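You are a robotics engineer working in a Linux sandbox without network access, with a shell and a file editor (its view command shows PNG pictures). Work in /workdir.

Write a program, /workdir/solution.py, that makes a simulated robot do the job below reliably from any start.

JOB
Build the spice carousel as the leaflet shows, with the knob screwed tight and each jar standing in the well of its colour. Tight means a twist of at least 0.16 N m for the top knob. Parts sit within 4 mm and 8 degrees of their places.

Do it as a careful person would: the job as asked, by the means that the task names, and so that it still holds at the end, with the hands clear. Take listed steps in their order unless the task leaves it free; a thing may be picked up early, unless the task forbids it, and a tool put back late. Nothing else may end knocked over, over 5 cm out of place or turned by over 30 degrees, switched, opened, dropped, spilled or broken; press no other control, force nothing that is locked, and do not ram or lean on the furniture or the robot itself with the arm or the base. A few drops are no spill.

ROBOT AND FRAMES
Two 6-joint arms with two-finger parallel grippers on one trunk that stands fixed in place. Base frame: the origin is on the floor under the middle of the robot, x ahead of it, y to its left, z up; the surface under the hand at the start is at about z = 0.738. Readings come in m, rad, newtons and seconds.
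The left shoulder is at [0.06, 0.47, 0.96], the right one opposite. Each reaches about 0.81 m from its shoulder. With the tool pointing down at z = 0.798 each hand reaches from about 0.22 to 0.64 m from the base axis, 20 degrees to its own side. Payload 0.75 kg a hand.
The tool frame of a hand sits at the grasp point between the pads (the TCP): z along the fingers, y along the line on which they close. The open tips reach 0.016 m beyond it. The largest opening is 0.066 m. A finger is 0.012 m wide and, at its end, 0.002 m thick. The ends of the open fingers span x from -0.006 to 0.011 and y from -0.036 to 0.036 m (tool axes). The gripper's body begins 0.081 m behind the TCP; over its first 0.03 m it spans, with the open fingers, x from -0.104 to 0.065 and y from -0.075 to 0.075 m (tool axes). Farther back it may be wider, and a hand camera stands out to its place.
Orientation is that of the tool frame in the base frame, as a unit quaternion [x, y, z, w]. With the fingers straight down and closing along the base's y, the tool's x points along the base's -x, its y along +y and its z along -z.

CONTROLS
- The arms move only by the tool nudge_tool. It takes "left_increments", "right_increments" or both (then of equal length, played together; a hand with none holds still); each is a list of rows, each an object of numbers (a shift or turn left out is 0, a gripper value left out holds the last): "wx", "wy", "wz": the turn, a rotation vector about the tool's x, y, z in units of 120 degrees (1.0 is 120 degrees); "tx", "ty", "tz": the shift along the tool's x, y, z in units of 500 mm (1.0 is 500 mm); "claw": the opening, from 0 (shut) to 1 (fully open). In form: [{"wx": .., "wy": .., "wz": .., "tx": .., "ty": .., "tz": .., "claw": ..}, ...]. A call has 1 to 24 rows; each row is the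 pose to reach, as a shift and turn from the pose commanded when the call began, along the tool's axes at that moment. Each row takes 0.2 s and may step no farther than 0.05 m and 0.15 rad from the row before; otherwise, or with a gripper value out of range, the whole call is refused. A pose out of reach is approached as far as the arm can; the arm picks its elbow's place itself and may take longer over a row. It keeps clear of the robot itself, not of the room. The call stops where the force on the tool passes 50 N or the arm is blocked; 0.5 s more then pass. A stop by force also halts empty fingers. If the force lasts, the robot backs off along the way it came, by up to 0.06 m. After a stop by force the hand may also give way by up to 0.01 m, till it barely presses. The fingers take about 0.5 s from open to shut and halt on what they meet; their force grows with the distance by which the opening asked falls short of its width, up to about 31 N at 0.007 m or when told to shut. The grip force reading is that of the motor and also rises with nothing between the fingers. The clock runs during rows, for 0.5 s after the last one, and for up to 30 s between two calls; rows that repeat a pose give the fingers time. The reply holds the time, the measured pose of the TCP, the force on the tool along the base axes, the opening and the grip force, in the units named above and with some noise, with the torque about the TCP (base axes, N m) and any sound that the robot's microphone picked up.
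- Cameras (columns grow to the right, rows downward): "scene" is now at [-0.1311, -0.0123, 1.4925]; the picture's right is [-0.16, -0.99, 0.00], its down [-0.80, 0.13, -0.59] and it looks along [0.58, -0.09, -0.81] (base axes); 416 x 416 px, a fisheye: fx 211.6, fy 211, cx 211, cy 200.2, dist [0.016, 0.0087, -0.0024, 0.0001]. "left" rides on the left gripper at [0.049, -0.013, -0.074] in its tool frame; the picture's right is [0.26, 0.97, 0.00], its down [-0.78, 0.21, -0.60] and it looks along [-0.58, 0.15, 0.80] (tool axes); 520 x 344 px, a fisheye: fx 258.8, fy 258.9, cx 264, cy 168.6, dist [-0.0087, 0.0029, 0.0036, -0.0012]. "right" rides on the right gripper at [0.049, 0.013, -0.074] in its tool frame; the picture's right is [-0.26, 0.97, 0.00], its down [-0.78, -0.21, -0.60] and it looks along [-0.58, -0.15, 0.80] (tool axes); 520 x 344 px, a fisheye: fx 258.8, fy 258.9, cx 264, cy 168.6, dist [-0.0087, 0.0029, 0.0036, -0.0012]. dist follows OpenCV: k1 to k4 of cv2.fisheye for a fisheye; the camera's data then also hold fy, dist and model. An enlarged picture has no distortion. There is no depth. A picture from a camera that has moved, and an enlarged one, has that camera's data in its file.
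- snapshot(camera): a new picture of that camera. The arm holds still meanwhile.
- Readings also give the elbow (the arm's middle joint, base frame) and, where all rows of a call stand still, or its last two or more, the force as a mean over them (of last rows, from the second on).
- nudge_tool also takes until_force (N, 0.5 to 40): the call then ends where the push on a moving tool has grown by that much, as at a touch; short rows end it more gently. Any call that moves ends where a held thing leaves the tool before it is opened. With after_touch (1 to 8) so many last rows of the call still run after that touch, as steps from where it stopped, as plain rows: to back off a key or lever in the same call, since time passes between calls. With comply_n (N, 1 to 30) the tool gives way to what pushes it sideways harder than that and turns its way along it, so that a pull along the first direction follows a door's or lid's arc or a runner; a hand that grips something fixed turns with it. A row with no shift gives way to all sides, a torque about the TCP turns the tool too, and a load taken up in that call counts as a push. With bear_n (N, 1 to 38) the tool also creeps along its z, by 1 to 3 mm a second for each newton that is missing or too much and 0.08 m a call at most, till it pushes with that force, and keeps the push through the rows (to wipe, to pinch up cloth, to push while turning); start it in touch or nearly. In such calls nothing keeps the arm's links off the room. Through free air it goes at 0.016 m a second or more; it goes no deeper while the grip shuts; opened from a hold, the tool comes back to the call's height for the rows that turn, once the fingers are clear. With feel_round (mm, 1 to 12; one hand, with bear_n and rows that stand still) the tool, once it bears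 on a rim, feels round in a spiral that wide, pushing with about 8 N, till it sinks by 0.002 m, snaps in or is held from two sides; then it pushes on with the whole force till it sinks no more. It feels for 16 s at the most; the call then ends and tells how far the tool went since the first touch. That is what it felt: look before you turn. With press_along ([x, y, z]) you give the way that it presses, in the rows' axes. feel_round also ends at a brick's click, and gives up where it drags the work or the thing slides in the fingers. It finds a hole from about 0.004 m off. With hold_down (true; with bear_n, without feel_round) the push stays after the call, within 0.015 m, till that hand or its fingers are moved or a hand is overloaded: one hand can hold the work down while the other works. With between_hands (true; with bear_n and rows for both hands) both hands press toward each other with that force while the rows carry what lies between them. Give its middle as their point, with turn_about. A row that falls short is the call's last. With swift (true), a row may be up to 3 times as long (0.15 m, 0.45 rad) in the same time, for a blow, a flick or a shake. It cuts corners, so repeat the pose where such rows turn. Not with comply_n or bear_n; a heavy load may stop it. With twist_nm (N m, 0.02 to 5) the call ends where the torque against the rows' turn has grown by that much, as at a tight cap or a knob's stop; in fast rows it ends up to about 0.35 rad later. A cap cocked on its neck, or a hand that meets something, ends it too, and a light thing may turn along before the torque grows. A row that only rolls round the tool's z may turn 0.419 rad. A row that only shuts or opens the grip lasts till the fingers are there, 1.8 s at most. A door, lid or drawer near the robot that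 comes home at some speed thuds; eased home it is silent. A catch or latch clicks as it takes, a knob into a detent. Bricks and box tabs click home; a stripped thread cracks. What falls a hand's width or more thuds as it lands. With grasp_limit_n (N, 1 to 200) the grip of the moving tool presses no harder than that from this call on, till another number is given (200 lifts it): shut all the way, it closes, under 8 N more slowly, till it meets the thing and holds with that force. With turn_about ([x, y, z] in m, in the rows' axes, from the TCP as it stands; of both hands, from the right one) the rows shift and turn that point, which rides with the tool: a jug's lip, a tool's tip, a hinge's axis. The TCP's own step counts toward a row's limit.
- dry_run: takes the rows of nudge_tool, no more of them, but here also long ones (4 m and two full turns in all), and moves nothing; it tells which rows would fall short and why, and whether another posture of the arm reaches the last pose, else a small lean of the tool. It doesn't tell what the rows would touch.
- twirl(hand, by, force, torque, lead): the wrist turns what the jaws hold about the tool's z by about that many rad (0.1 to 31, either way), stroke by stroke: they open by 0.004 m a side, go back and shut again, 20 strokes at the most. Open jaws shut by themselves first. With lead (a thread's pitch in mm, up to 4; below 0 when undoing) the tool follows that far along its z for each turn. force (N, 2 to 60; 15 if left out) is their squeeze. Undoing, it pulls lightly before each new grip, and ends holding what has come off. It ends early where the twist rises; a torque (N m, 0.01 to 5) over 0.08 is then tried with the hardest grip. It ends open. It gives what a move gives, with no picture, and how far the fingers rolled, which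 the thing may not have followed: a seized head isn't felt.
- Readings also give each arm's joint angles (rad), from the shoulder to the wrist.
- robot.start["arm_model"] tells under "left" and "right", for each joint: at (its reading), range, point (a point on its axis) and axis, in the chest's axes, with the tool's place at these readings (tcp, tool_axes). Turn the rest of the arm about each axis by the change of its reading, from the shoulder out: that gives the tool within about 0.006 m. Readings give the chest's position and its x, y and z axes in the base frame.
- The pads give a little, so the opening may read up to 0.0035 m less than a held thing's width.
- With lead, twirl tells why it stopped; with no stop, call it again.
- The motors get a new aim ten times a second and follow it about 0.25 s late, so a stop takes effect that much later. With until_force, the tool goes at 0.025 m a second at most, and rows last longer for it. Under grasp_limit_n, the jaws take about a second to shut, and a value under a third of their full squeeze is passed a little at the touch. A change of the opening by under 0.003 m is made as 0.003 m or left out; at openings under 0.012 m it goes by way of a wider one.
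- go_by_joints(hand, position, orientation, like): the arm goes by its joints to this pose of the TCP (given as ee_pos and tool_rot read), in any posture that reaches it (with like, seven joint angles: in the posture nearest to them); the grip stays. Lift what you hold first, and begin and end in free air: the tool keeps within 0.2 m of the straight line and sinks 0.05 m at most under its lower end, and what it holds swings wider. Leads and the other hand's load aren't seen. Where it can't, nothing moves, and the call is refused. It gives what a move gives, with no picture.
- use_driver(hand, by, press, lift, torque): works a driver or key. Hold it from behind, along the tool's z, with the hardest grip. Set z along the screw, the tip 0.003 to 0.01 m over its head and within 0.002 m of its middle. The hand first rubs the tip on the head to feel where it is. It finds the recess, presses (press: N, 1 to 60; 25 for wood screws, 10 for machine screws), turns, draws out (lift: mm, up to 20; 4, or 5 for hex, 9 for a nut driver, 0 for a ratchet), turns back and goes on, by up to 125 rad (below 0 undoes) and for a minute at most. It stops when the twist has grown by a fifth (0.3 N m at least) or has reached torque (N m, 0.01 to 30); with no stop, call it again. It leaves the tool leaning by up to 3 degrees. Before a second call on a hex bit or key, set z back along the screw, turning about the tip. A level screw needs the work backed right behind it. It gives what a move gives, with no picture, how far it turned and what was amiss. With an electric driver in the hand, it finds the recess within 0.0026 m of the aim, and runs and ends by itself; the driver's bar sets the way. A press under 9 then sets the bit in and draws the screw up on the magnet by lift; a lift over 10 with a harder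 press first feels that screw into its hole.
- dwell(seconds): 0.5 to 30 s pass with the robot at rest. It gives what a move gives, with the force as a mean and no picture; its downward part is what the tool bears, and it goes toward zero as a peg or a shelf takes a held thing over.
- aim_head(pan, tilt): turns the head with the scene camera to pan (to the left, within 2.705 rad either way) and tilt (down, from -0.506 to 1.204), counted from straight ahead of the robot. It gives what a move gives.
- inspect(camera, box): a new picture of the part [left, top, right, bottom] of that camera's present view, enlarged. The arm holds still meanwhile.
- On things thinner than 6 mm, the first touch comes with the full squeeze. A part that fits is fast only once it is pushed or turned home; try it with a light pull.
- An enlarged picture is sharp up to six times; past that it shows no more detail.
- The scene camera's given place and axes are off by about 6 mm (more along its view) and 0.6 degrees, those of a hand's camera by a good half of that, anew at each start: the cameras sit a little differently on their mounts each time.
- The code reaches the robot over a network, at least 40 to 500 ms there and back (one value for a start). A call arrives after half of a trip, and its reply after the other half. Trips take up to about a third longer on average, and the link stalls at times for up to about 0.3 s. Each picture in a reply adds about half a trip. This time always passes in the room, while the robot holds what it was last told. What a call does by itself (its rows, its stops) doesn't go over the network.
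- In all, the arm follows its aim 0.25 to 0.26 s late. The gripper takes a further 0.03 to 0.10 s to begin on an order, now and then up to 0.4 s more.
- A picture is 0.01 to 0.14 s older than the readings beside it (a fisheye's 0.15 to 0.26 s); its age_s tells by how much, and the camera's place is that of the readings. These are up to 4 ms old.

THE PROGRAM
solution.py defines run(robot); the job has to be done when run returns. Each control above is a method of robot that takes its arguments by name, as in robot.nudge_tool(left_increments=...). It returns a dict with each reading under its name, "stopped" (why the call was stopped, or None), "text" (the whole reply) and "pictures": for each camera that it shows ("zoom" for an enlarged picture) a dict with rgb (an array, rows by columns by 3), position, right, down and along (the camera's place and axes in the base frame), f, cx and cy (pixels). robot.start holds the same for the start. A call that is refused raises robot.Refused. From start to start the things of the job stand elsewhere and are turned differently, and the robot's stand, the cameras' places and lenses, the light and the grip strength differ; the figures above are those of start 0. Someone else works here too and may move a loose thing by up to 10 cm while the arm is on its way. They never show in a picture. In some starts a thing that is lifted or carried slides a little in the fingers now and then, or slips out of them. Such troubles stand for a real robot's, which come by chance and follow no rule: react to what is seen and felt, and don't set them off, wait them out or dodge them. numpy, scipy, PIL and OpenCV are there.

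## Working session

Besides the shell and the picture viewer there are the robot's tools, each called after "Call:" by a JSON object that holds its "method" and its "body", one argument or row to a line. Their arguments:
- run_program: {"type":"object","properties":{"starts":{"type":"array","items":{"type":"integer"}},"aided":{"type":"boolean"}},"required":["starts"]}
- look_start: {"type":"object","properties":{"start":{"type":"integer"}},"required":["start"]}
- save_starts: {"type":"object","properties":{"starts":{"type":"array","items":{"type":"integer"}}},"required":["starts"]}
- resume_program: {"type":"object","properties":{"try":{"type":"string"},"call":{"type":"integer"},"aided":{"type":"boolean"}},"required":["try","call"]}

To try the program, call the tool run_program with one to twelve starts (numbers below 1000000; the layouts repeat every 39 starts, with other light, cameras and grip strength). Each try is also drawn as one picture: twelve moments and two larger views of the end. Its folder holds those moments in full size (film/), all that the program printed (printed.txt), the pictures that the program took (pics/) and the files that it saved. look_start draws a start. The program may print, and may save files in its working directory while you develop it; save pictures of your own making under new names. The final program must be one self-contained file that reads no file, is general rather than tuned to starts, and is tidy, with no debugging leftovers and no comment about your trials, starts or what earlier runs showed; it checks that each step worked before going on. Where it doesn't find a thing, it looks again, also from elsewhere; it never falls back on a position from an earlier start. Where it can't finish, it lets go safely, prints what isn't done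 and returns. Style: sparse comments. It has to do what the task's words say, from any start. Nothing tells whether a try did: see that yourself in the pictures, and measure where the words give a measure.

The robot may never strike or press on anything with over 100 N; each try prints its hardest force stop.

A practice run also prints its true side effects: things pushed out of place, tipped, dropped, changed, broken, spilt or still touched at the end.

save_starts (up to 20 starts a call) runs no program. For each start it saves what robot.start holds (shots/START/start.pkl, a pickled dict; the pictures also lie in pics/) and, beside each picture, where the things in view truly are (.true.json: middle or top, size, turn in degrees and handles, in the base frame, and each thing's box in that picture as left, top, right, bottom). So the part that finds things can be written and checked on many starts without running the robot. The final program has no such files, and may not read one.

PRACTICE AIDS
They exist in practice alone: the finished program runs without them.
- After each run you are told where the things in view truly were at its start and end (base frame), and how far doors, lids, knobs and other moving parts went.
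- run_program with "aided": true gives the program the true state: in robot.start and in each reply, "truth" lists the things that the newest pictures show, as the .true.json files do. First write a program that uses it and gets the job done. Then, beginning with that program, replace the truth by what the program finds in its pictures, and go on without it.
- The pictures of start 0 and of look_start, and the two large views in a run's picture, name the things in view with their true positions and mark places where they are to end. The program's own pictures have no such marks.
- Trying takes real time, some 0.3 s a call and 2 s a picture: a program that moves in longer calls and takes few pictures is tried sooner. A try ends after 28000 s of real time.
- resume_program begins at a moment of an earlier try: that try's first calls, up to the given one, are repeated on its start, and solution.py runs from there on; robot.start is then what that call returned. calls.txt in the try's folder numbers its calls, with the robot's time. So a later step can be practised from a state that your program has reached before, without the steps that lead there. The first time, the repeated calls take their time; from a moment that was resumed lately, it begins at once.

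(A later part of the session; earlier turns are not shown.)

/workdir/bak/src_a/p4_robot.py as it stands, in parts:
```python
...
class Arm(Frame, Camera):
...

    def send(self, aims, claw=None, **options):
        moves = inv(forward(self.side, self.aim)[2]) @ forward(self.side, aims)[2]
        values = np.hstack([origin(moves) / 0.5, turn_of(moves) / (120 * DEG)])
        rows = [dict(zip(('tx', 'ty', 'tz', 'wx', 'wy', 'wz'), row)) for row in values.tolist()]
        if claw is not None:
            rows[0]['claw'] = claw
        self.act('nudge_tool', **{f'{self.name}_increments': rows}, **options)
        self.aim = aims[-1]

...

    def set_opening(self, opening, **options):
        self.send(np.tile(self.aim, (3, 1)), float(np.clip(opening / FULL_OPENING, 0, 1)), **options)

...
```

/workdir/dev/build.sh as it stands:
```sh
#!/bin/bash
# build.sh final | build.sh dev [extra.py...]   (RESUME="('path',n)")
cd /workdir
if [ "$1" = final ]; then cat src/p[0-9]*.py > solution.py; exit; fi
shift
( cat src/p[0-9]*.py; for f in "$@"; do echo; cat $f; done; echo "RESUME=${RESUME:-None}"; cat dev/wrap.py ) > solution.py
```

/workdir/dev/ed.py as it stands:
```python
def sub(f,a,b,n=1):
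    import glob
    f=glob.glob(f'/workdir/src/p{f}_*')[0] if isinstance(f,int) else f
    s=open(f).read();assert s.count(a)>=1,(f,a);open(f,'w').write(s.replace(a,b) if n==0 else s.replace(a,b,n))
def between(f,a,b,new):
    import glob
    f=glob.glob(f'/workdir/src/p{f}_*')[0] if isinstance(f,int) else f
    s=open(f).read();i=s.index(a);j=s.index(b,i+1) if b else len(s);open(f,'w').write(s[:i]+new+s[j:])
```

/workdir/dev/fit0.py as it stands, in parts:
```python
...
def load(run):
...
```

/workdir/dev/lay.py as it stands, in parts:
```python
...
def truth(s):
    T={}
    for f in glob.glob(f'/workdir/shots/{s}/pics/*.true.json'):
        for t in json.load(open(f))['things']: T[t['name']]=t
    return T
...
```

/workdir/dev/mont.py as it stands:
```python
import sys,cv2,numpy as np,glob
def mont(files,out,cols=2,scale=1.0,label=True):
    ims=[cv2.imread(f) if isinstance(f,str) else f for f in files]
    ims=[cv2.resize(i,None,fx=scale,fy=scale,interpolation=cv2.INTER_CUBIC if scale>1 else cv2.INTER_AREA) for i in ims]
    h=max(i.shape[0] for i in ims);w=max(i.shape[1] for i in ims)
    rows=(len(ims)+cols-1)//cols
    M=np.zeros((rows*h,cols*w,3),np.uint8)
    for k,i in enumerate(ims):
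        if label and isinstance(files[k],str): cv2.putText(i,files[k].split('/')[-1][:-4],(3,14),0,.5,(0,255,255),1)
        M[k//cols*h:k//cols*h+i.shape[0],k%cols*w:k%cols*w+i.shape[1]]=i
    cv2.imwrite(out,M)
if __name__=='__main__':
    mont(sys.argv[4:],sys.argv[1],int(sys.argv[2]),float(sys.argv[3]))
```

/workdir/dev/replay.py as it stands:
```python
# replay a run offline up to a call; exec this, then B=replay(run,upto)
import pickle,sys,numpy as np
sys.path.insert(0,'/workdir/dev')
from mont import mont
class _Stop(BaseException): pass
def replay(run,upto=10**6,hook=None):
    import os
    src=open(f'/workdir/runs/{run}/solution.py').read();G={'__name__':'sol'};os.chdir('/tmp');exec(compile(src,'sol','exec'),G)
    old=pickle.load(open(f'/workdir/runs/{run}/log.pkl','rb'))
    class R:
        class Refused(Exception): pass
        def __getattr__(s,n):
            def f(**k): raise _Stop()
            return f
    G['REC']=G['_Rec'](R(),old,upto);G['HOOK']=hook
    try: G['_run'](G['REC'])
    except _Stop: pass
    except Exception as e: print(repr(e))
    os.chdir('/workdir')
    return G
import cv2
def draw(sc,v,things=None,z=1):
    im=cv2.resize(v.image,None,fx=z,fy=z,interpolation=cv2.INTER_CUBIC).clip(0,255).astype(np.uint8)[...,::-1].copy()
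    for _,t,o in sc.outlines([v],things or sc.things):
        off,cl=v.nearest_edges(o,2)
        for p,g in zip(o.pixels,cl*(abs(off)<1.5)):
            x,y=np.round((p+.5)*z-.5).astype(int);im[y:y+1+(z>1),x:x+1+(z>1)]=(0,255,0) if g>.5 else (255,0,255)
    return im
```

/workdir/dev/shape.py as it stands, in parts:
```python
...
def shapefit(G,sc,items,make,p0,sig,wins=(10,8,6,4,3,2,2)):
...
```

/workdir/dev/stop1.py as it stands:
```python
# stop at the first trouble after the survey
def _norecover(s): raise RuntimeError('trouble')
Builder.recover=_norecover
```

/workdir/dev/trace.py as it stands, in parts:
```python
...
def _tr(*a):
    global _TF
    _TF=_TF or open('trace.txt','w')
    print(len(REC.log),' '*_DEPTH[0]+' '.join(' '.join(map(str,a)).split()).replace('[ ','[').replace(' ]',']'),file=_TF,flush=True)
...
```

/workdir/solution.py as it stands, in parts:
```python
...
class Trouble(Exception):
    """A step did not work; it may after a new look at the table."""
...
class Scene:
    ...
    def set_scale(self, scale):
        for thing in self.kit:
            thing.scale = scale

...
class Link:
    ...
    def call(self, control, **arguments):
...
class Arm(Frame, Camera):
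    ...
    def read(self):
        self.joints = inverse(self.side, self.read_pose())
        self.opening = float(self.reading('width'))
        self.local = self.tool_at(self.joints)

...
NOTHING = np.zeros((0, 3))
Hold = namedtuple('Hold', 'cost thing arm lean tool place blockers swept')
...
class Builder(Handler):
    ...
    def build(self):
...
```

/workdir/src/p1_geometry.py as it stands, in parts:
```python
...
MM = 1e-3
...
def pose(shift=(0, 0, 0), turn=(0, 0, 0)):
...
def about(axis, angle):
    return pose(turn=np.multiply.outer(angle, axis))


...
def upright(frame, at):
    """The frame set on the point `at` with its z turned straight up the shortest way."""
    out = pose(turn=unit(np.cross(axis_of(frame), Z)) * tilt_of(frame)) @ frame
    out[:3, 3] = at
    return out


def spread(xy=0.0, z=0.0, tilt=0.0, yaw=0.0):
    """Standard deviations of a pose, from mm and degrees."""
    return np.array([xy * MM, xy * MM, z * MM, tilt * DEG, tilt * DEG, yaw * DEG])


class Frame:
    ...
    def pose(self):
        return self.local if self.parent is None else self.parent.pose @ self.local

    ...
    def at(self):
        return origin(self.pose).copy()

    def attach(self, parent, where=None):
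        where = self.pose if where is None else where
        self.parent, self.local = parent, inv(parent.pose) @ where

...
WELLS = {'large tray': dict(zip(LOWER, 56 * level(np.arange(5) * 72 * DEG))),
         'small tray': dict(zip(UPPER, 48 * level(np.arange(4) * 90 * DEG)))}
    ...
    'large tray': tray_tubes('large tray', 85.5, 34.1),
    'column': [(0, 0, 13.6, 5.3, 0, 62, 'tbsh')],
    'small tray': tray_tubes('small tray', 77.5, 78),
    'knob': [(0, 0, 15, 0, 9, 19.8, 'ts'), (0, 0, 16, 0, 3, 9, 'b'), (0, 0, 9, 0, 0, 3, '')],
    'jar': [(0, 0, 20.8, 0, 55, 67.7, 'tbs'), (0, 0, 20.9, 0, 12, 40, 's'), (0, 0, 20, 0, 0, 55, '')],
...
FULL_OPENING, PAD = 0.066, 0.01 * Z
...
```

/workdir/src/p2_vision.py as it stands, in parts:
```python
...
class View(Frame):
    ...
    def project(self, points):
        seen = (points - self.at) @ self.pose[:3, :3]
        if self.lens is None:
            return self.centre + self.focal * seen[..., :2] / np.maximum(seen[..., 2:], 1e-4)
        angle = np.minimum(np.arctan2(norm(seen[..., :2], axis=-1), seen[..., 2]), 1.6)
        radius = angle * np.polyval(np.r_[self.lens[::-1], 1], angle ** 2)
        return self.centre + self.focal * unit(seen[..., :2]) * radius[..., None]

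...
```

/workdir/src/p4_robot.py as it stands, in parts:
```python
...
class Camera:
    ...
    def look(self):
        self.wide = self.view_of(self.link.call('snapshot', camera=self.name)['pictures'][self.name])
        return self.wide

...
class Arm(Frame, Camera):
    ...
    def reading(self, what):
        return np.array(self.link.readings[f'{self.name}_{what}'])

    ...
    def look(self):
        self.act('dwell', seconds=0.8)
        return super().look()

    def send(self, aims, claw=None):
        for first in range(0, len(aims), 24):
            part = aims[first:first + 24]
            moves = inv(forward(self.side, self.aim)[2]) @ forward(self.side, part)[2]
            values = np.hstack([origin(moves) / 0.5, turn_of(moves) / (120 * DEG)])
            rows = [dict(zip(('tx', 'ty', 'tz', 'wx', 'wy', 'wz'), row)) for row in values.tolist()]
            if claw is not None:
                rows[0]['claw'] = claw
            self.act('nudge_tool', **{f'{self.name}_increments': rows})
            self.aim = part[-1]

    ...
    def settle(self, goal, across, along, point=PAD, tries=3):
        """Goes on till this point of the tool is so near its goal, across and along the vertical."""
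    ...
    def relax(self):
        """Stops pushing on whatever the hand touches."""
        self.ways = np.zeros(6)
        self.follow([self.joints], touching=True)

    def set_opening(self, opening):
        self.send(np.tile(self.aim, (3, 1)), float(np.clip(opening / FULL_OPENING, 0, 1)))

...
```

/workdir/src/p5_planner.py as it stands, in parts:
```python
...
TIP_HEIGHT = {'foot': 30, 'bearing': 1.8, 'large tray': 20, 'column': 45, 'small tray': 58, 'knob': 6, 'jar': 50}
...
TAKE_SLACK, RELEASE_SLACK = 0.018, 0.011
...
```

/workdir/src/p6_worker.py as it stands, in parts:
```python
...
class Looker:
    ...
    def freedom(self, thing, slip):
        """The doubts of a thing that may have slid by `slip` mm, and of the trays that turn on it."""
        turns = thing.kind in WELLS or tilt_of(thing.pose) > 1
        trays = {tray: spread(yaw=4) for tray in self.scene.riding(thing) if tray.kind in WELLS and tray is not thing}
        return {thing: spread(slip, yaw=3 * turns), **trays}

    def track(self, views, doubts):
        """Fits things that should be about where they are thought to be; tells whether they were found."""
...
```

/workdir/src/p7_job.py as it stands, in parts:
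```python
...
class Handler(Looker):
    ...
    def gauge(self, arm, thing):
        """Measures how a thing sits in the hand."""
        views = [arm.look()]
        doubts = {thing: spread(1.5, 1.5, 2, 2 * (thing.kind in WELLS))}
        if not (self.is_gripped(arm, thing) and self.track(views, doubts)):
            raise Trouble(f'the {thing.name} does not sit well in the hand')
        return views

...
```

View /workdir/dev/m.png

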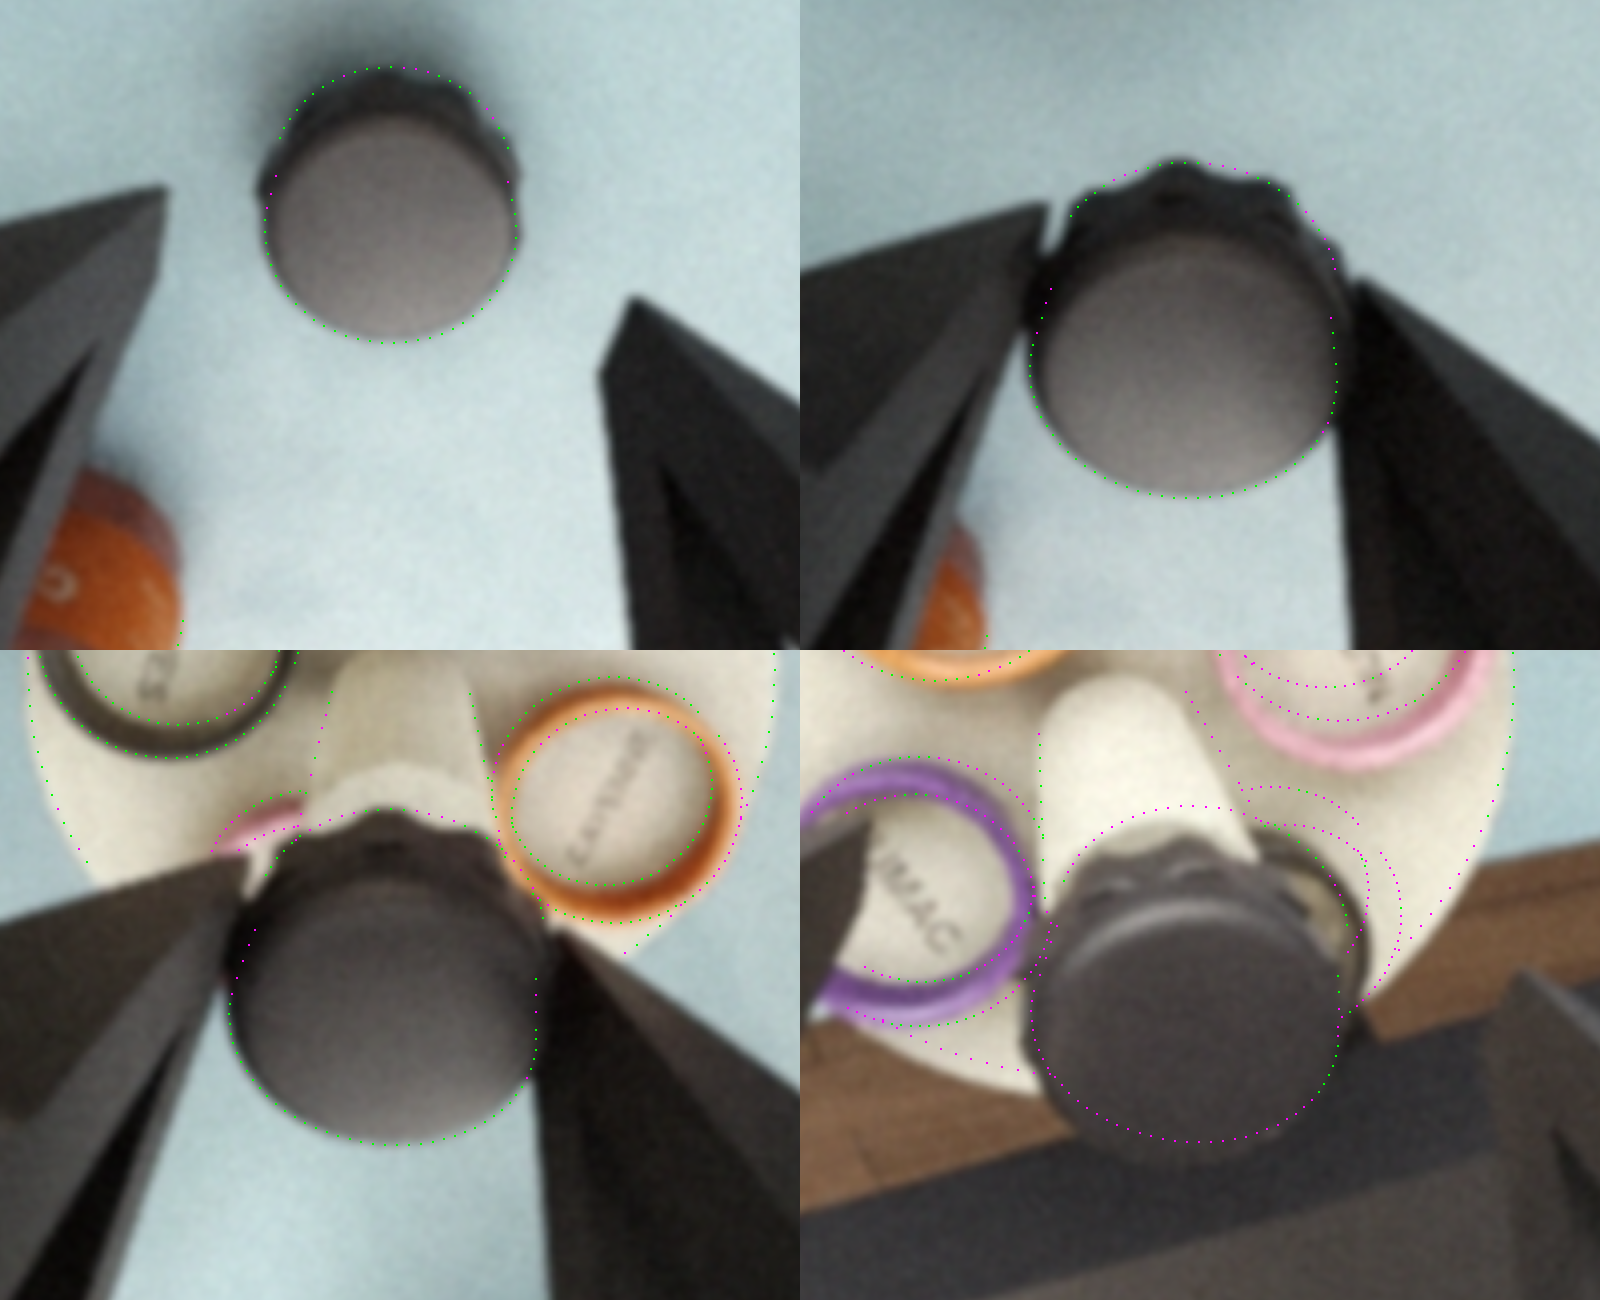

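```bash
cd /workdir && cat dev/shape.py; cat > dev/snap.py <<'EOF'
# snap.py run call [call...] : saves the program's state after that call
import sys
exec(open('/workdir/dev/replay.py').read())
def state_of(B,G):
    sc=B.scene;nm=lambda f: None if f is None else 'table' if f is sc.table else f.name
    h=B.hold
    return dict(things={t.name:(nm(t.parent),t.local.copy()) for t in sc.kit+[sc.leaflet]},scale=sc.foot.scale,table=sc.table.local.copy(),
        arms={a.name:{k:np.copy(getattr(a,k)) for k in('error','aim','ways','aim_known')} for a in B.arms},lags={a.name:{k:np.copy(v) for k,v in vars(a.lag).items()} for a in B.arms},head=B.head.error.copy(),
        borders=B.planner.borders,work_spot=B.work_spot,knob_tight=B.knob_tight,hold=h and (h.thing.name,h.arm.name,h.lean,h.tool,h.place),
        readings={**B.link.readings,'pictures':G['REC'].start['pictures']},truth=dict(G['REC'].truth))
def snap(run,calls,hook=None):
    import os
    src=open(f'/workdir/runs/{run}/solution.py').read();G={'__name__':'sol'};os.chdir('/tmp');exec(compile(src,'sol','exec'),G)
    old=pickle.load(open(f'/workdir/runs/{run}/log.pkl','rb'))
    class R:
        start=old[0]
        class Refused(Exception): pass
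        def __getattr__(s,n):
            def f(**k):
                i=len(G['REC'].log)
                if i in calls: pickle.dump(state_of(G['B'],G),open(f'/workdir/dev/states/{run}_{i}.pkl','wb'));print('saved',i)
                if i>=max(calls): raise _Stop()
                assert old[1][i][0]==n
                if isinstance(old[1][i][2],str): raise s.Refused(old[1][i][2])
                return old[1][i][2]
            return f
    G['REC']=G['_Rec'](R());G['HOOK']=hook
    try: G['_run'](G['REC'])
    except _Stop: pass
    except RuntimeError:
        i=len(G['REC'].log);pickle.dump(state_of(G['B'],G),open(f'/workdir/dev/states/{run}_{i}.pkl','wb'));print('saved at end',i)
    os.chdir('/workdir');return G
if __name__=='__main__' and len(sys.argv)>2: snap(sys.argv[1],[int(a) for a in sys.argv[2:]])
EOF
mkdir -p dev/states; cat > dev/resume.py <<'EOF'
# continue from a saved state (STATE, UPSET)
import pickle as _pk2
def _load(s,S):
    sc=s.scene;fr={None:None,'table':sc.table,**{t.name:t for t in sc.kit+[sc.leaflet]+s.arms}}
    sc.set_scale(S['scale']);sc.table.local=S['table'];s.head.error=S['head'];s.planner.borders=S['borders'];s.work_spot=S['work_spot'];s.knob_tight=S['knob_tight']
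    for n,(p,l) in S['things'].items(): fr[n].parent,fr[n].local=fr[p],l
    for a in s.arms: vars(a).update(S['arms'][a.name]);a.aim_known=bool(a.aim_known);vars(a.lag).update(S['lags'][a.name]);a.read()
    h=S['hold'];s.hold=h and Hold(0,fr[h[0]],fr[h[1]],*h[2:],[],NOTHING)
_init3=Builder.__init__
def _init4(s,r):
    S=_pk2.load(open(f'/workdir/dev/states/{STATE}.pkl','rb'));r.start=S['readings'];r.truth=S['truth'];_init3(s,r);_load(s,S)
Builder.__init__=_init4
_work=Builder.work
def _work2(s):
    global UPSET
    if UPSET: UPSET=False;raise Trouble('resumed')
    return _work(s)
Builder.work=_work2
EOF
cat > dev/rb.sh <<'EOF'
#!/bin/bash
# rb.sh state upset [extra...]
cd /workdir; echo "STATE='$1';UPSET=$2" > /tmp/state.py; shift; shift; dev/build.sh dev dev/trace.py /tmp/state.py dev/resume.py "$@"
EOF
chmod +x dev/rb.sh; cat > /tmp/r1.py <<'EOF'
exec(open('/workdir/dev/snap.py').read())
out=[]
def hook(s,views,d):
    n=len(s.link.robot.log);t=next(iter(d))
    if t.kind in('knob','column','small tray','bearing') and views[0].rig.name!='scene':
        v=views[0];out.append((n,t.name,t.parent is s.scene.table,t.pose,v.pose,s.link.robot.log[n-1][2]['pictures'][v.rig.name],v.screens,t.scale))
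snap('030_start1',[461,515,589],hook)
pickle.dump(out,open('/workdir/dev/close.pkl','wb'));print([o[:3] for o in out])
EOF
python3 /tmp/r1.py
```

```text
# shape fit: items=[(view,thing,pose)], make(p)->tubes ; free 6-dof per item
def shapefit(G,sc,items,make,p0,sig,wins=(10,8,6,4,3,2,2)):
    p=np.array(p0,float);pose=G['pose'];apply=G['apply'];inv=np.linalg.inv;items=[list(i) for i in items]
    def setp(t,p): t.shape=np.array([u[:6] for u in make(p)])*1e-3
    for w in wins:
        n=len(p)+6*len(items);N=np.diag(np.r_[1/np.array(sig)**2,np.tile([1/.003**2]*3+[1/.03**2]*3,len(items))]);g=np.zeros(n);g[:len(p)]=-(p-p0)/np.array(sig)**2;ms=[]
        for i,(v,t,P) in enumerate(items):
            t.attach(sc.table,P);setp(t,p);o=sc.outline(v,t);ms.append(sc.match([v],[t])[0])
            ww=max(2,min(w,w*.1/np.linalg.norm(t.middle-v.at)*v.focal[0]/259))
            off,cl=v.nearest_edges(o,ww);eye=apply(inv(P),v.at[None])[0];sp=max(3*np.linalg.norm(t.middle-v.at)/v.focal[0],1.2e-3)
            a=apply(P,t.outline(eye,sp)[0]);idx=G['cKDTree'](a).query(o.points)[1]
            pull=((v.project(o.points+1e-6*np.eye(3)[:,None])-o.pixels)*o.normals).sum(2).T/1e-6
            J=np.zeros((len(off),n))
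            for k in range(len(p)):
                q=p.copy();q[k]+=1e-6;setp(t,q);J[:,k]=((apply(P,t.outline(eye,sp)[0])-a)[idx]*pull).sum(1)/1e-6
            J[:,len(p)+6*i:len(p)+6*i+6]=np.c_[pull,np.cross(o.points,pull)]@t.adjoint()
            W=cl/(1+(off/(.5*ww))**2)/(1+(.2e-3*np.linalg.norm(pull,axis=1))**2);N+=J.T*W@J;g+=J.T@(W*off)
        s=np.linalg.solve(N,g);p+=s[:len(p)]
        for i,it in enumerate(items): it[2]=it[2]@pose(*s[len(p)+6*i:][:6].reshape(2,3))
    print(p.round(2),np.round(ms,2))
    for v,t,P in items: setp(t,p)
    return items
saved 461
saved 515
saved 589
[(196, 'bearing', True), (199, 'bearing', True), (204, 'bearing', False), (209, 'bearing', False), (220, 'bearing', False), (228, 'bearing', False), (236, 'bearing', False), (240, 'bearing', False), (468, 'column', True), (471, 'column', True), (477, 'column', False), (482, 'column', False), (501, 'column', False), (508, 'column', False), (521, 'small tray', True), (524, 'small tray', True), (531, 'small tray', False), (537, 'small tray', False), (550, 'small tray', False), (564, 'small tray', False), (582, 'small tray', False)]
```

```bash
cd /workdir && cat > /tmp/r1.py <<'EOF'
exec(open('/workdir/dev/replay.py').read())
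exec(open('/workdir/dev/shape.py').read().replace('1/.03**2','1/.0005**2').replace('[1/.003**2]*3','[1/.003**2]*2+[1/.0001**2]'))
I={}
def hook(s,views,d):
    n=len(s.link.robot.log);t=next(iter(d))
    if t.kind in('knob','column','small tray','bearing') and views[0].rig.name!='scene': I[n]=(views[0],t,t.pose)
G=replay('030_start1',610,hook);sc=G['B'].scene
print({k:(np.array(v['size'])*1e3/sc.foot.scale).round(1).tolist() for k,v in G['REC'].truth.items() if 'jar' not in k})
for t in sc.kit: t.parent=None
up=lambda n:(I[n][0],I[n][1],G['upright'](I[n][2],I[n][2][:3,3]))
ims=[]
def show(items):
    for v,t,P in items[-2:]:
        t.attach(sc.table,P);c=(v.project(t.middle)*3).astype(int).clip(260,[1300,770]);ims.append(draw(sc,v,[t],3)[c[1]-260:c[1]+260,c[0]-260:c[0]+260])
    t.parent=None
show(shapefit(G,sc,[up(n) for n in(468,471,477,482)],lambda p:[(0,0,p[0],p[1],0,p[2])],[13.6,5.3,62],[1,1,1]))
k=sc.parts['knob'];k.edges=['ts','bs','']
P=I[599][2];arm=G['B'].arms[0]
show(shapefit(G,sc,[up(n) for n in(596,599,604)],lambda p:[(0,0,p[0],0,9,p[1]),(0,0,p[2],0,p[3],16),(0,0,9,0,0,3)],[15,19.8,16,3],[1,1,1,2]))
show(shapefit(G,sc,[up(n) for n in(196,199,204,209)],lambda p:[(0,0,p[0],p[1],0,p[2])],[20.7,5.3,9.9],[1,1,1]))
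cv2.imwrite('/workdir/dev/m.png',np.hstack([np.vstack(ims[i:i+2]) for i in(0,2,4)]))
EOF
python3 /tmp/r1.py
```

```text
{'carousel foot': [132.7, 132.7, 217.2], 'thrust bearing': [40.7, 40.7, 9.6], 'wooden column': [26.8, 26.8, 62.1], 'large carousel tray': [169.1, 169.1, 34.2], 'small carousel tray': [153.0, 153.0, 78.1], 'top knob': [33.2, 33.2, 20.3], 'leaflet': [449.4, 206.5, 283.6]}
[13.81  5.14 61.12] [1.   1.   0.87 0.78]
[15.44 19.37 16.31  6.25] [0.96 0.87 0.75]
[21.14  3.87  9.37] [0.89 0.86 0.86 0.86]
```

View /workdir/dev/m.png

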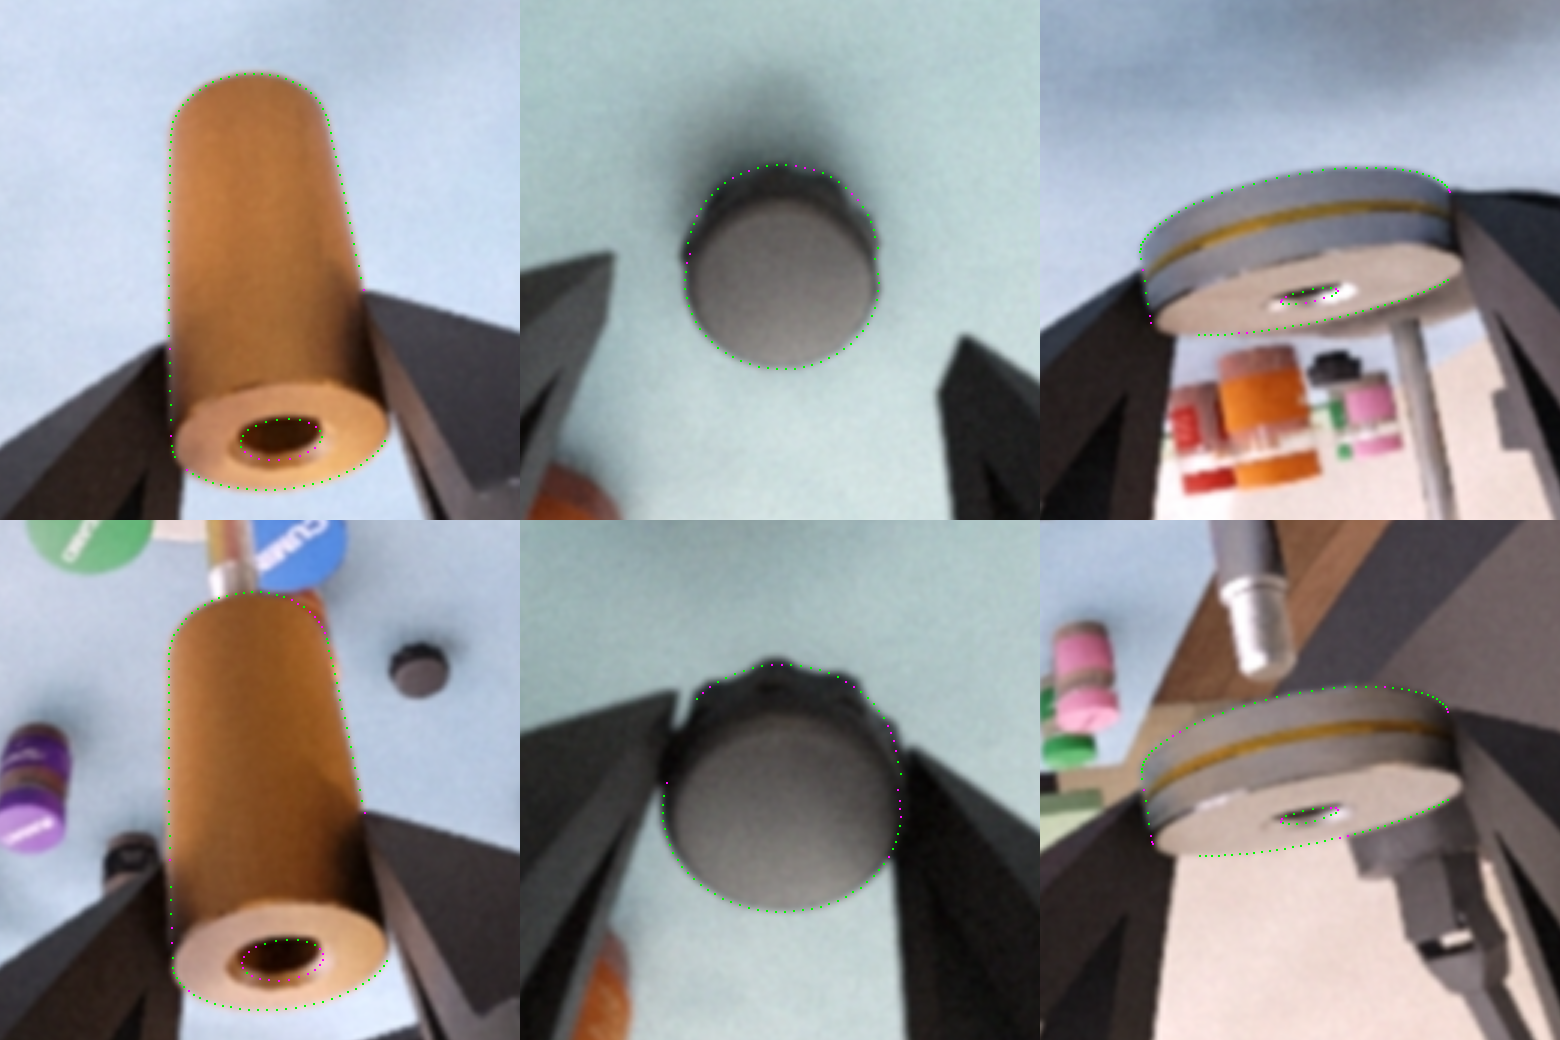

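```bash
cd /workdir && python3 - <<'EOF'
exec(open('/workdir/dev/ed.py').read())
sub(1,"'column': [(0, 0, 13.6, 5.3, 0, 62, 'tbsh')],","'column': [(0, 0, 13.75, 5.3, 0.4, 61.5, 'tbs'), (0, 0, 12, 5.3, 0, 62, '')],")
sub(1,"'knob': [(0, 0, 15, 0, 9, 19.8, 'ts'), (0, 0, 16, 0, 3, 9, 'b'), (0, 0, 9, 0, 0, 3, '')],","'knob': [(0, 0, 15.4, 0, 16, 19.5, 'ts'), (0, 0, 16.2, 0, 6.2, 16, 'bs'), (0, 0, 9, 0, 0, 6.2, '')],")
sub(7,"doubts = {thing: spread(1.5, 1.5, 2, 2 * (thing.kind in WELLS))}","doubts = {thing: spread(1.5, 1.5, 2, 2) if thing.kind in WELLS else spread(1.5, 1, 0.1 if thing.kind == 'knob' else 1)}")
sub(4,"def send(self, aims, claw=None):","def send(self, aims, claw=None, **options):")
sub(4,"**{f'{self.name}_increments': rows})","**{f'{self.name}_increments': rows}, **options)")
sub(4,"""    def set_opening(self, opening):
        self.send(np.tile(self.aim, (3, 1)), float(np.clip(opening / FULL_OPENING, 0, 1)))""","""    def set_opening(self, opening, **options):
        self.send(np.tile(self.aim, (3, 1)), float(np.clip(opening / FULL_OPENING, 0, 1)), **options)""")
EOF
cat > dev/x4.py <<'EOF'
def _st(tag,arm,knob):
    r=REC.log[-1][2];T=REC.truth
    _tr(tag,'spin %.3f lag %.0f'%(arm.joints[5],(arm.joints-arm.aim)[5]*1e3),'h %.1f'%((arm.at[2]-B.scene.table.at[2])*1e3),'F',arm.reading('wrist_force'),'M',arm.reading('torque')[2],'w',arm.opening,arm.reading('gripper_force'),[(np.round(np.array(T[n]['centre'])*1e3).astype(int).tolist(),T[n]['yaw'],T[n]['tilt']) for n in('top knob','carousel foot')],T['small carousel tray']['yaw'])
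def _screw(s,arm,knob):
    spin=np.eye(6)[5]*arm.side
    def turn(by,step,**k):
        arm.send(arm.aim+np.linspace(0,by,1+int(np.ceil(abs(by)/step)))[1:,None]*spin,**k)
    _st('start',arm,knob)
    for stroke in range(12):
        try: turn(2.8-arm.aim@spin,0.25,twist_nm=0.1)
        except Trouble as e:
            _tr(e);_st('stop',arm,knob);break
        _st('turned',arm,knob)
        arm.relax();arm.set_opening(knob.grip_width+RELEASE_SLACK)
        grasp=knob.local
        knob.attach(s.scene.foot,pose(np.r_[s.scene.foot.at[:2],knob.at[2]]))
        turn(-5.6,0.4)
        v=[arm.look()];_st('back',arm,knob)
        s.track(v,{**s.freedom(s.scene.foot,2),knob:spread(z=1.5)})
        goal=upright(arm.pose@about(Y,np.pi),knob.at+(TIP_HEIGHT['knob']*s.scene.mm+0.016)*Z)@about(Y,np.pi)
        arm.settle(goal,0.7*MM,1.5*MM)
        arm.set_opening(0,grasp_limit_n=10);knob.attach(arm)
    arm.look();_st('look',arm,knob)
    arm.relax();arm.set_opening(knob.grip_width+RELEASE_SLACK);turn(-1.5-arm.aim@spin,0.4);turn(0.1,0.05);_st('free',arm,knob)
    arm.set_opening(0,grasp_limit_n=200);arm.look();_st('shut',arm,knob)
    for k in range(30):
        turn(0.02+0.002*k,0.02)
        if k%2: arm.look();_st('step',arm,knob)
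    raise RuntimeError('end')
Builder.screw_down=_screw
EOF
dev/rb.sh 030_start1_589 False dev/stop1.py dev/x4.py
```

```text
(no output)
```

Call:
{"method": "resume_program", "body": {
  "try": "030_start1",
  "call": 589,
  "aided": true
}}

```text
start 1: the program ran to its end; ended at 1121 s after 153 calls; force stops 0; side effects: carousel knob is still touched; picture: runs/031_start1/film.png
truly, at the start (base frame, m): carousel foot middle [0.429, 0.017, 0.846], turned -89.0 degrees; thrust bearing middle [0.356, -0.128, 0.749], turned -5.0 degrees; wooden column middle [0.454, -0.15, 0.774], turned 131.0 degrees; paprika jar middle [0.427, 0.228, 0.776], turned 166.0 degrees; turmeric jar middle [0.301, -0.367, 0.776], turned 144.0 degrees; oregano jar middle [0.332, 0.442, 0.776], turned -11.0 degrees; cumin jar middle [0.269, -0.161, 0.776], turned 26.0 degrees; ginger jar middle [0.566, -0.121, 0.776], turned 147.0 degrees; large carousel tray middle [0.601, 0.416, 0.76], turned -118.0 degrees; cayenne jar middle [0.315, 0.009, 0.776], turned -104.0 degrees; sumac jar middle [0.538, 0.126, 0.776], turned -13.0 degrees; cloves jar middle [0.564, 0.231, 0.776], turned 66.0 degrees; nutmeg jar middle [0.322, 0.373, 0.776], turned -107.0 degrees; small carousel tray middle [0.463, -0.267, 0.781], turned 83.0 degrees; top knob middle [0.347, 0.21, 0.754], turned -124.0 degrees; leaflet middle [0.746, -0.028, 0.877], turned -91.0 degrees
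truly, at the end (base frame, m): carousel foot middle [0.334, 0.016, 0.846], turned 54.0 degrees; wooden column middle [0.333, 0.016, 0.833], turned -88.0 degrees; paprika jar middle [0.385, 0.024, 0.809], turned -16.0 degrees; oregano jar middle [0.285, 0.04, 0.809], turned 166.0 degrees; cumin jar middle [0.296, -0.021, 0.809], turned 155.0 degrees; ginger jar middle [0.357, -0.031, 0.809], turned -142.0 degrees; large carousel tray middle [0.333, 0.016, 0.788], turned 100.0 degrees; cayenne jar middle [0.383, 0.136, 0.776], turned -93.0 degrees; sumac jar middle [0.538, 0.126, 0.776], turned -13.0 degrees; cloves jar middle [0.564, 0.231, 0.776], turned 66.0 degrees; nutmeg jar middle [0.322, 0.373, 0.776], turned -107.0 degrees; small carousel tray middle [0.333, 0.016, 0.899], turned -100.0 degrees; top knob middle [0.334, 0.016, 0.946], turned -53.0 degrees; leaflet middle [0.746, -0.028, 0.877], turned -91.0 degrees
[('build', 1664), ('_work2', 1754), ('work', 1654), ('bring', 1634), ('fasten', 1593), ('_screw', 1789)] RuntimeError('end')
calls 153 cpu 5
```

```bash
cd /workdir; cut -c1-190 runs/031_start1/trace.txt | grep -v 'track s\|shut 0' | sed 's/; large tray.*//'
```

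```text
0 bring knob
0  grip knob left lean 0 at [0.341, 0.21, 0.745] cost 0.2
6   track l ok m 0.94 sh 1.0 ; knob [0.1 -0.8 0.] yaw 0.0 tilt 0.0 h 0.0 |T [-6.2 -1. 0.] 0
7   settle 1 [-0.1 0.2 -0.6]
9   track l ok m 0.88 sh 1.0 ; knob [-0.3 0.1 0.] yaw 0.0 tilt 0.0 h 0.0 |T [-6.4 -0.9 0.] 0
11   settle 2 [-0.4 0.5 1.2]
15  track l ok m 0.79 sh 0.9 ; knob [0.3 0.1 -1.1] yaw -0.0 tilt 0.1 h 23.9 |T [-6.2 -1.2 -1.1] 0
15  insert knob left lean 0 at [0.322, 0.011, 0.936] cost 1.1
21   track l ok m 0.71 sh 0.9 ; knob [-0.5 0.8 -0.1] yaw -0.0 tilt 0.2 h 219.1 |T [-5.3 -1.7 -0.9] 0
21   track l ok m 0.76 sh 0.7 ; foot [0.5 -0.5 0.] yaw 0.0 tilt 0.0 h -0.0 |T [-6.5 -1.8 0.6] 0 
29   settle 7 [-0.1 -0.9 3.2]
30   slide [-0.7 -0.6 -0.7] F [1.6 -2.1 4.] h 200.1 |T [-5.8 -1.3 -0.9] 1
30  start spin 0.032 lag -2 h 221.6 F [1.6 -2.1 4.] M 0.0 w 0.0301 30.4 [([329, 12, 955], -147.0, 1), ([329, 12, 846], -93.0, 0)] 112.0
31  turned spin -2.791 lag 9 h 218.2 F [2.9 -3.8 9.5] M 0.07 w 0.0301 30.5 [([330, 12, 952], 51.0, 0), ([330, 12, 846], -93.0, 0)] 111.0
36  back spin 2.808 lag -0 h 217.5 F [3.6 -8. -0.1] M -0.01 w 0.0399 0.1 [([330, 12, 952], 51.0, 0), ([330, 12, 846], -93.0, 0)] 111.0
36  track l ok m 0.76 sh 1.6 ; foot [0. 1.2 0.] yaw 0.0 tilt 0.0 h -0.0 |T [-7.5 -0.6 0.6] 0 
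39  settle 3 [-0.3 -0.3 0.5]
41  turned spin -2.794 lag 6 h 217.2 F [0.8 -0.7 0.5] M 0.03 w 0.0311 8.6 [([330, 12, 951], 90.0, 0), ([330, 12, 846], -93.0, 0)] 111.0
46  back spin 2.804 lag -2 h 216.4 F [-2.7 3.9 -2.7] M -0.02 w 0.0403 0.0 [([330, 12, 951], 90.0, 0), ([330, 12, 846], -93.0, 0)] 111.0
46  track l ok m 0.78 sh 1.6 ; foot [0.2 -0.2 0.] yaw 0.0 tilt 0.0 h -0.0 |T [-7.3 -0.9 0.6] 0 
48  settle 2 [0.1 -0.5 0.2]
50  turned spin -2.793 lag 7 h 216.9 F [-3. 6. -4.1] M -0.01 w 0.0311 9.0 [([331, 15, 950], 131.0, 0), ([331, 15, 846], -113.0, 0)] 92.0
55  back spin 2.803 lag -3 h 215.8 F [-0.2 0. -2.] M -0.01 w 0.0399 0.2 [([331, 15, 950], 131.0, 0), ([331, 15, 846], -113.0, 0)] 91.0
55  track l ok m 0.73 sh 1.6 ; foot [1.1 3.3 0.] yaw 0.0 tilt 0.0 h -0.0 |T [-7.2 -0.6 0.6] 0 
57  settle 2 [-0.4 0.6 -1.2]
59  turned spin -2.790 lag 10 h 215.7 F [2.4 -4.5 4.5] M 0.06 w 0.0304 9.0 [([331, 15, 949], 170.0, 0), ([331, 15, 846], -113.0, 0)] 91.0
64  back spin 2.805 lag -4 h 218.8 F [0.5 -0.3 0.5] M 0.0 w 0.0392 0.1 [([331, 15, 949], 170.0, 0), ([331, 15, 846], -113.0, 0)] 91.0
64  track l ok m 0.77 sh 1.6 ; foot [0.4 -0.2 0.] yaw 0.0 tilt 0.0 h -0.0 |T [-6.8 -0.8 0.6] 0 
65  settle 1 [-0.5 -0.3 0.2]
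67  turned spin -2.793 lag 7 h 215.3 F [-1. 1.7 0.1] M 0.0 w 0.0311 8.7 [([330, 18, 948], -150.0, 0), ([330, 18, 846], -149.0, 0)] 55.0
72  back spin 2.803 lag -3 h 217.3 F [-5.1 9.4 -2.9] M -0.04 w 0.0403 0.1 [([329, 18, 948], -150.0, 0), ([329, 18, 846], -149.0, 0)] 55.0
72  track l LOST m 0.19 sh 1.6 ; foot [0. 0. 0.] yaw 0.0 tilt 0.0 h -0.0 |T [-4.8 -3.8 0.6] 0 
74  settle 2 [-0.3 0.3 0.2]
76  turned spin -2.786 lag 14 h 216.0 F [-5.6 10.5 -0.6] M 0.03 w 0.0304 8.3 [([333, 18, 948], -109.0, 1), ([335, 16, 847], -161.0, 1)] 43.0
81  back spin 2.811 lag -1 h 214.3 F [2.9 -5.1 -0.4] M -0.03 w 0.0395 0.0 [([336, 15, 947], -109.0, 0), ([336, 15, 846], -161.0, 0)] 43.0
81  track l LOST m 0.11 sh 1.6 ; foot [0. 0. 0.] yaw 0.0 tilt 0.0 h -0.0 |T [-11.8 -0.8 0.6] 0 
82  settle 1 [-0.1 -0.6 -0.6]
84  the left arm stopped: stopped in row 17 (left hand): the torque grew by the amount asked; the commanded pose is now the measured one
84  stop spin -1.066 lag 1 h 217.3 F [-7.7 13.6 -0.6] M -0.14 w 0.0304 9.7 [([332, 21, 946], 29.0, 0), ([332, 21, 846], 121.0, 0)] -35.0
86  look spin -1.063 lag 4 h 217.3 F [-3.2 7.8 0.2] M -0.16 w 0.0304 8.9 [([332, 21, 946], 29.0, 0), ([332, 21, 846], 121.0, 0)] -35.0
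90  free spin 1.429 lag 29 h 215.0 F [5.5 -7.5 1.6] M -0.01 w 0.0395 0.2 [([332, 21, 946], 29.0, 0), ([332, 21, 846], 121.0, 0)] -35.0
93  shut spin 1.427 lag 27 h 215.1 F [-7.2 13. -2.3] M 0.07 w 0.0301 31.6 [([332, 19, 947], 29.0, 0), ([332, 20, 847], 120.0, 0)] -35.0
97  step spin 1.395 lag 37 h 215.1 F [1.1 -0.7 -0.2] M 0.07 w 0.0301 30.8 [([334, 20, 947], 27.0, 0), ([334, 20, 847], 119.0, 0)] -37.0
101  step spin 1.347 lag 39 h 215.1 F [-3.3 5.2 -0.4] M 0.09 w 0.0301 30.7 [([334, 19, 946], 25.0, 0), ([335, 19, 846], 116.0, 0)] -39.0
105  step spin 1.289 lag 39 h 214.8 F [-7.2 12.3 -3.9] M 0.15 w 0.0301 31.3 [([334, 19, 946], 21.0, 0), ([334, 19, 846], 113.0, 0)] -43.0
109  step spin 1.234 lag 50 h 214.7 F [7.9 -11.9 6.2] M 0.24 w 0.0301 30.8 [([334, 18, 946], 18.0, 0), ([334, 18, 846], 111.0, 0)] -44.0
113  step spin 1.159 lag 49 h 214.8 F [3.4 -6.6 -0.2] M 0.2 w 0.0301 31.3 [([334, 18, 946], 14.0, 0), ([334, 18, 846], 109.0, 0)] -46.0
117  step spin 1.086 lag 58 h 214.7 F [-3. 3.5 -0.3] M 0.33 w 0.0301 30.9 [([335, 18, 946], 10.0, 0), ([335, 18, 846], 108.0, 0)] -47.0
121  step spin 0.986 lag 48 h 214.7 F [-2. 4.6 -0.8] M 0.21 w 0.0301 30.5 [([335, 18, 946], 4.0, 0), ([335, 18, 846], 106.0, 0)] -49.0
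125  step spin 0.902 lag 62 h 214.7 F [1.3 -2.3 0.5] M 0.32 w 0.0301 31.3 [([335, 18, 946], -1.0, 0), ([335, 18, 846], 106.0, 0)] -49.0
129  step spin 0.781 lag 47 h 214.6 F [-0.9 2.2 -0.9] M 0.22 w 0.0301 31.6 [([335, 18, 946], -8.0, 0), ([335, 18, 846], 99.0, 0)] -56.0
133  step spin 0.662 lag 42 h 214.6 F [-5.7 9.5 -1.2] M 0.13 w 0.0301 31.0 [([334, 18, 946], -15.0, 0), ([334, 18, 846], 92.0, 0)] -63.0
137  step spin 0.547 lag 49 h 214.6 F [0.3 -1. -0.4] M 0.22 w 0.0301 31.4 [([334, 17, 946], -21.0, 0), ([334, 17, 846], 86.0, 0)] -69.0
141  step spin 0.426 lag 58 h 214.6 F [1.9 -2.5 0.2] M 0.33 w 0.0301 30.8 [([334, 17, 946], -28.0, 0), ([334, 17, 846], 79.0, 0)] -76.0
145  step spin 0.285 lag 55 h 214.8 F [3.2 -4.1 1.9] M 0.27 w 0.0301 31.0 [([335, 17, 946], -36.0, 0), ([335, 17, 846], 71.0, 0)] -83.0
149  step spin 0.150 lag 66 h 214.8 F [5.1 -7.9 1.1] M 0.36 w 0.0301 31.2 [([335, 17, 946], -44.0, 0), ([335, 17, 846], 63.0, 0)] -91.0
153  step spin -0.016 lag 54 h 214.8 F [6.9 -9.3 5.4] M 0.28 w 0.0301 30.6 [([334, 16, 946], -53.0, 0), ([334, 16, 846], 54.0, 0)] -100.0
```

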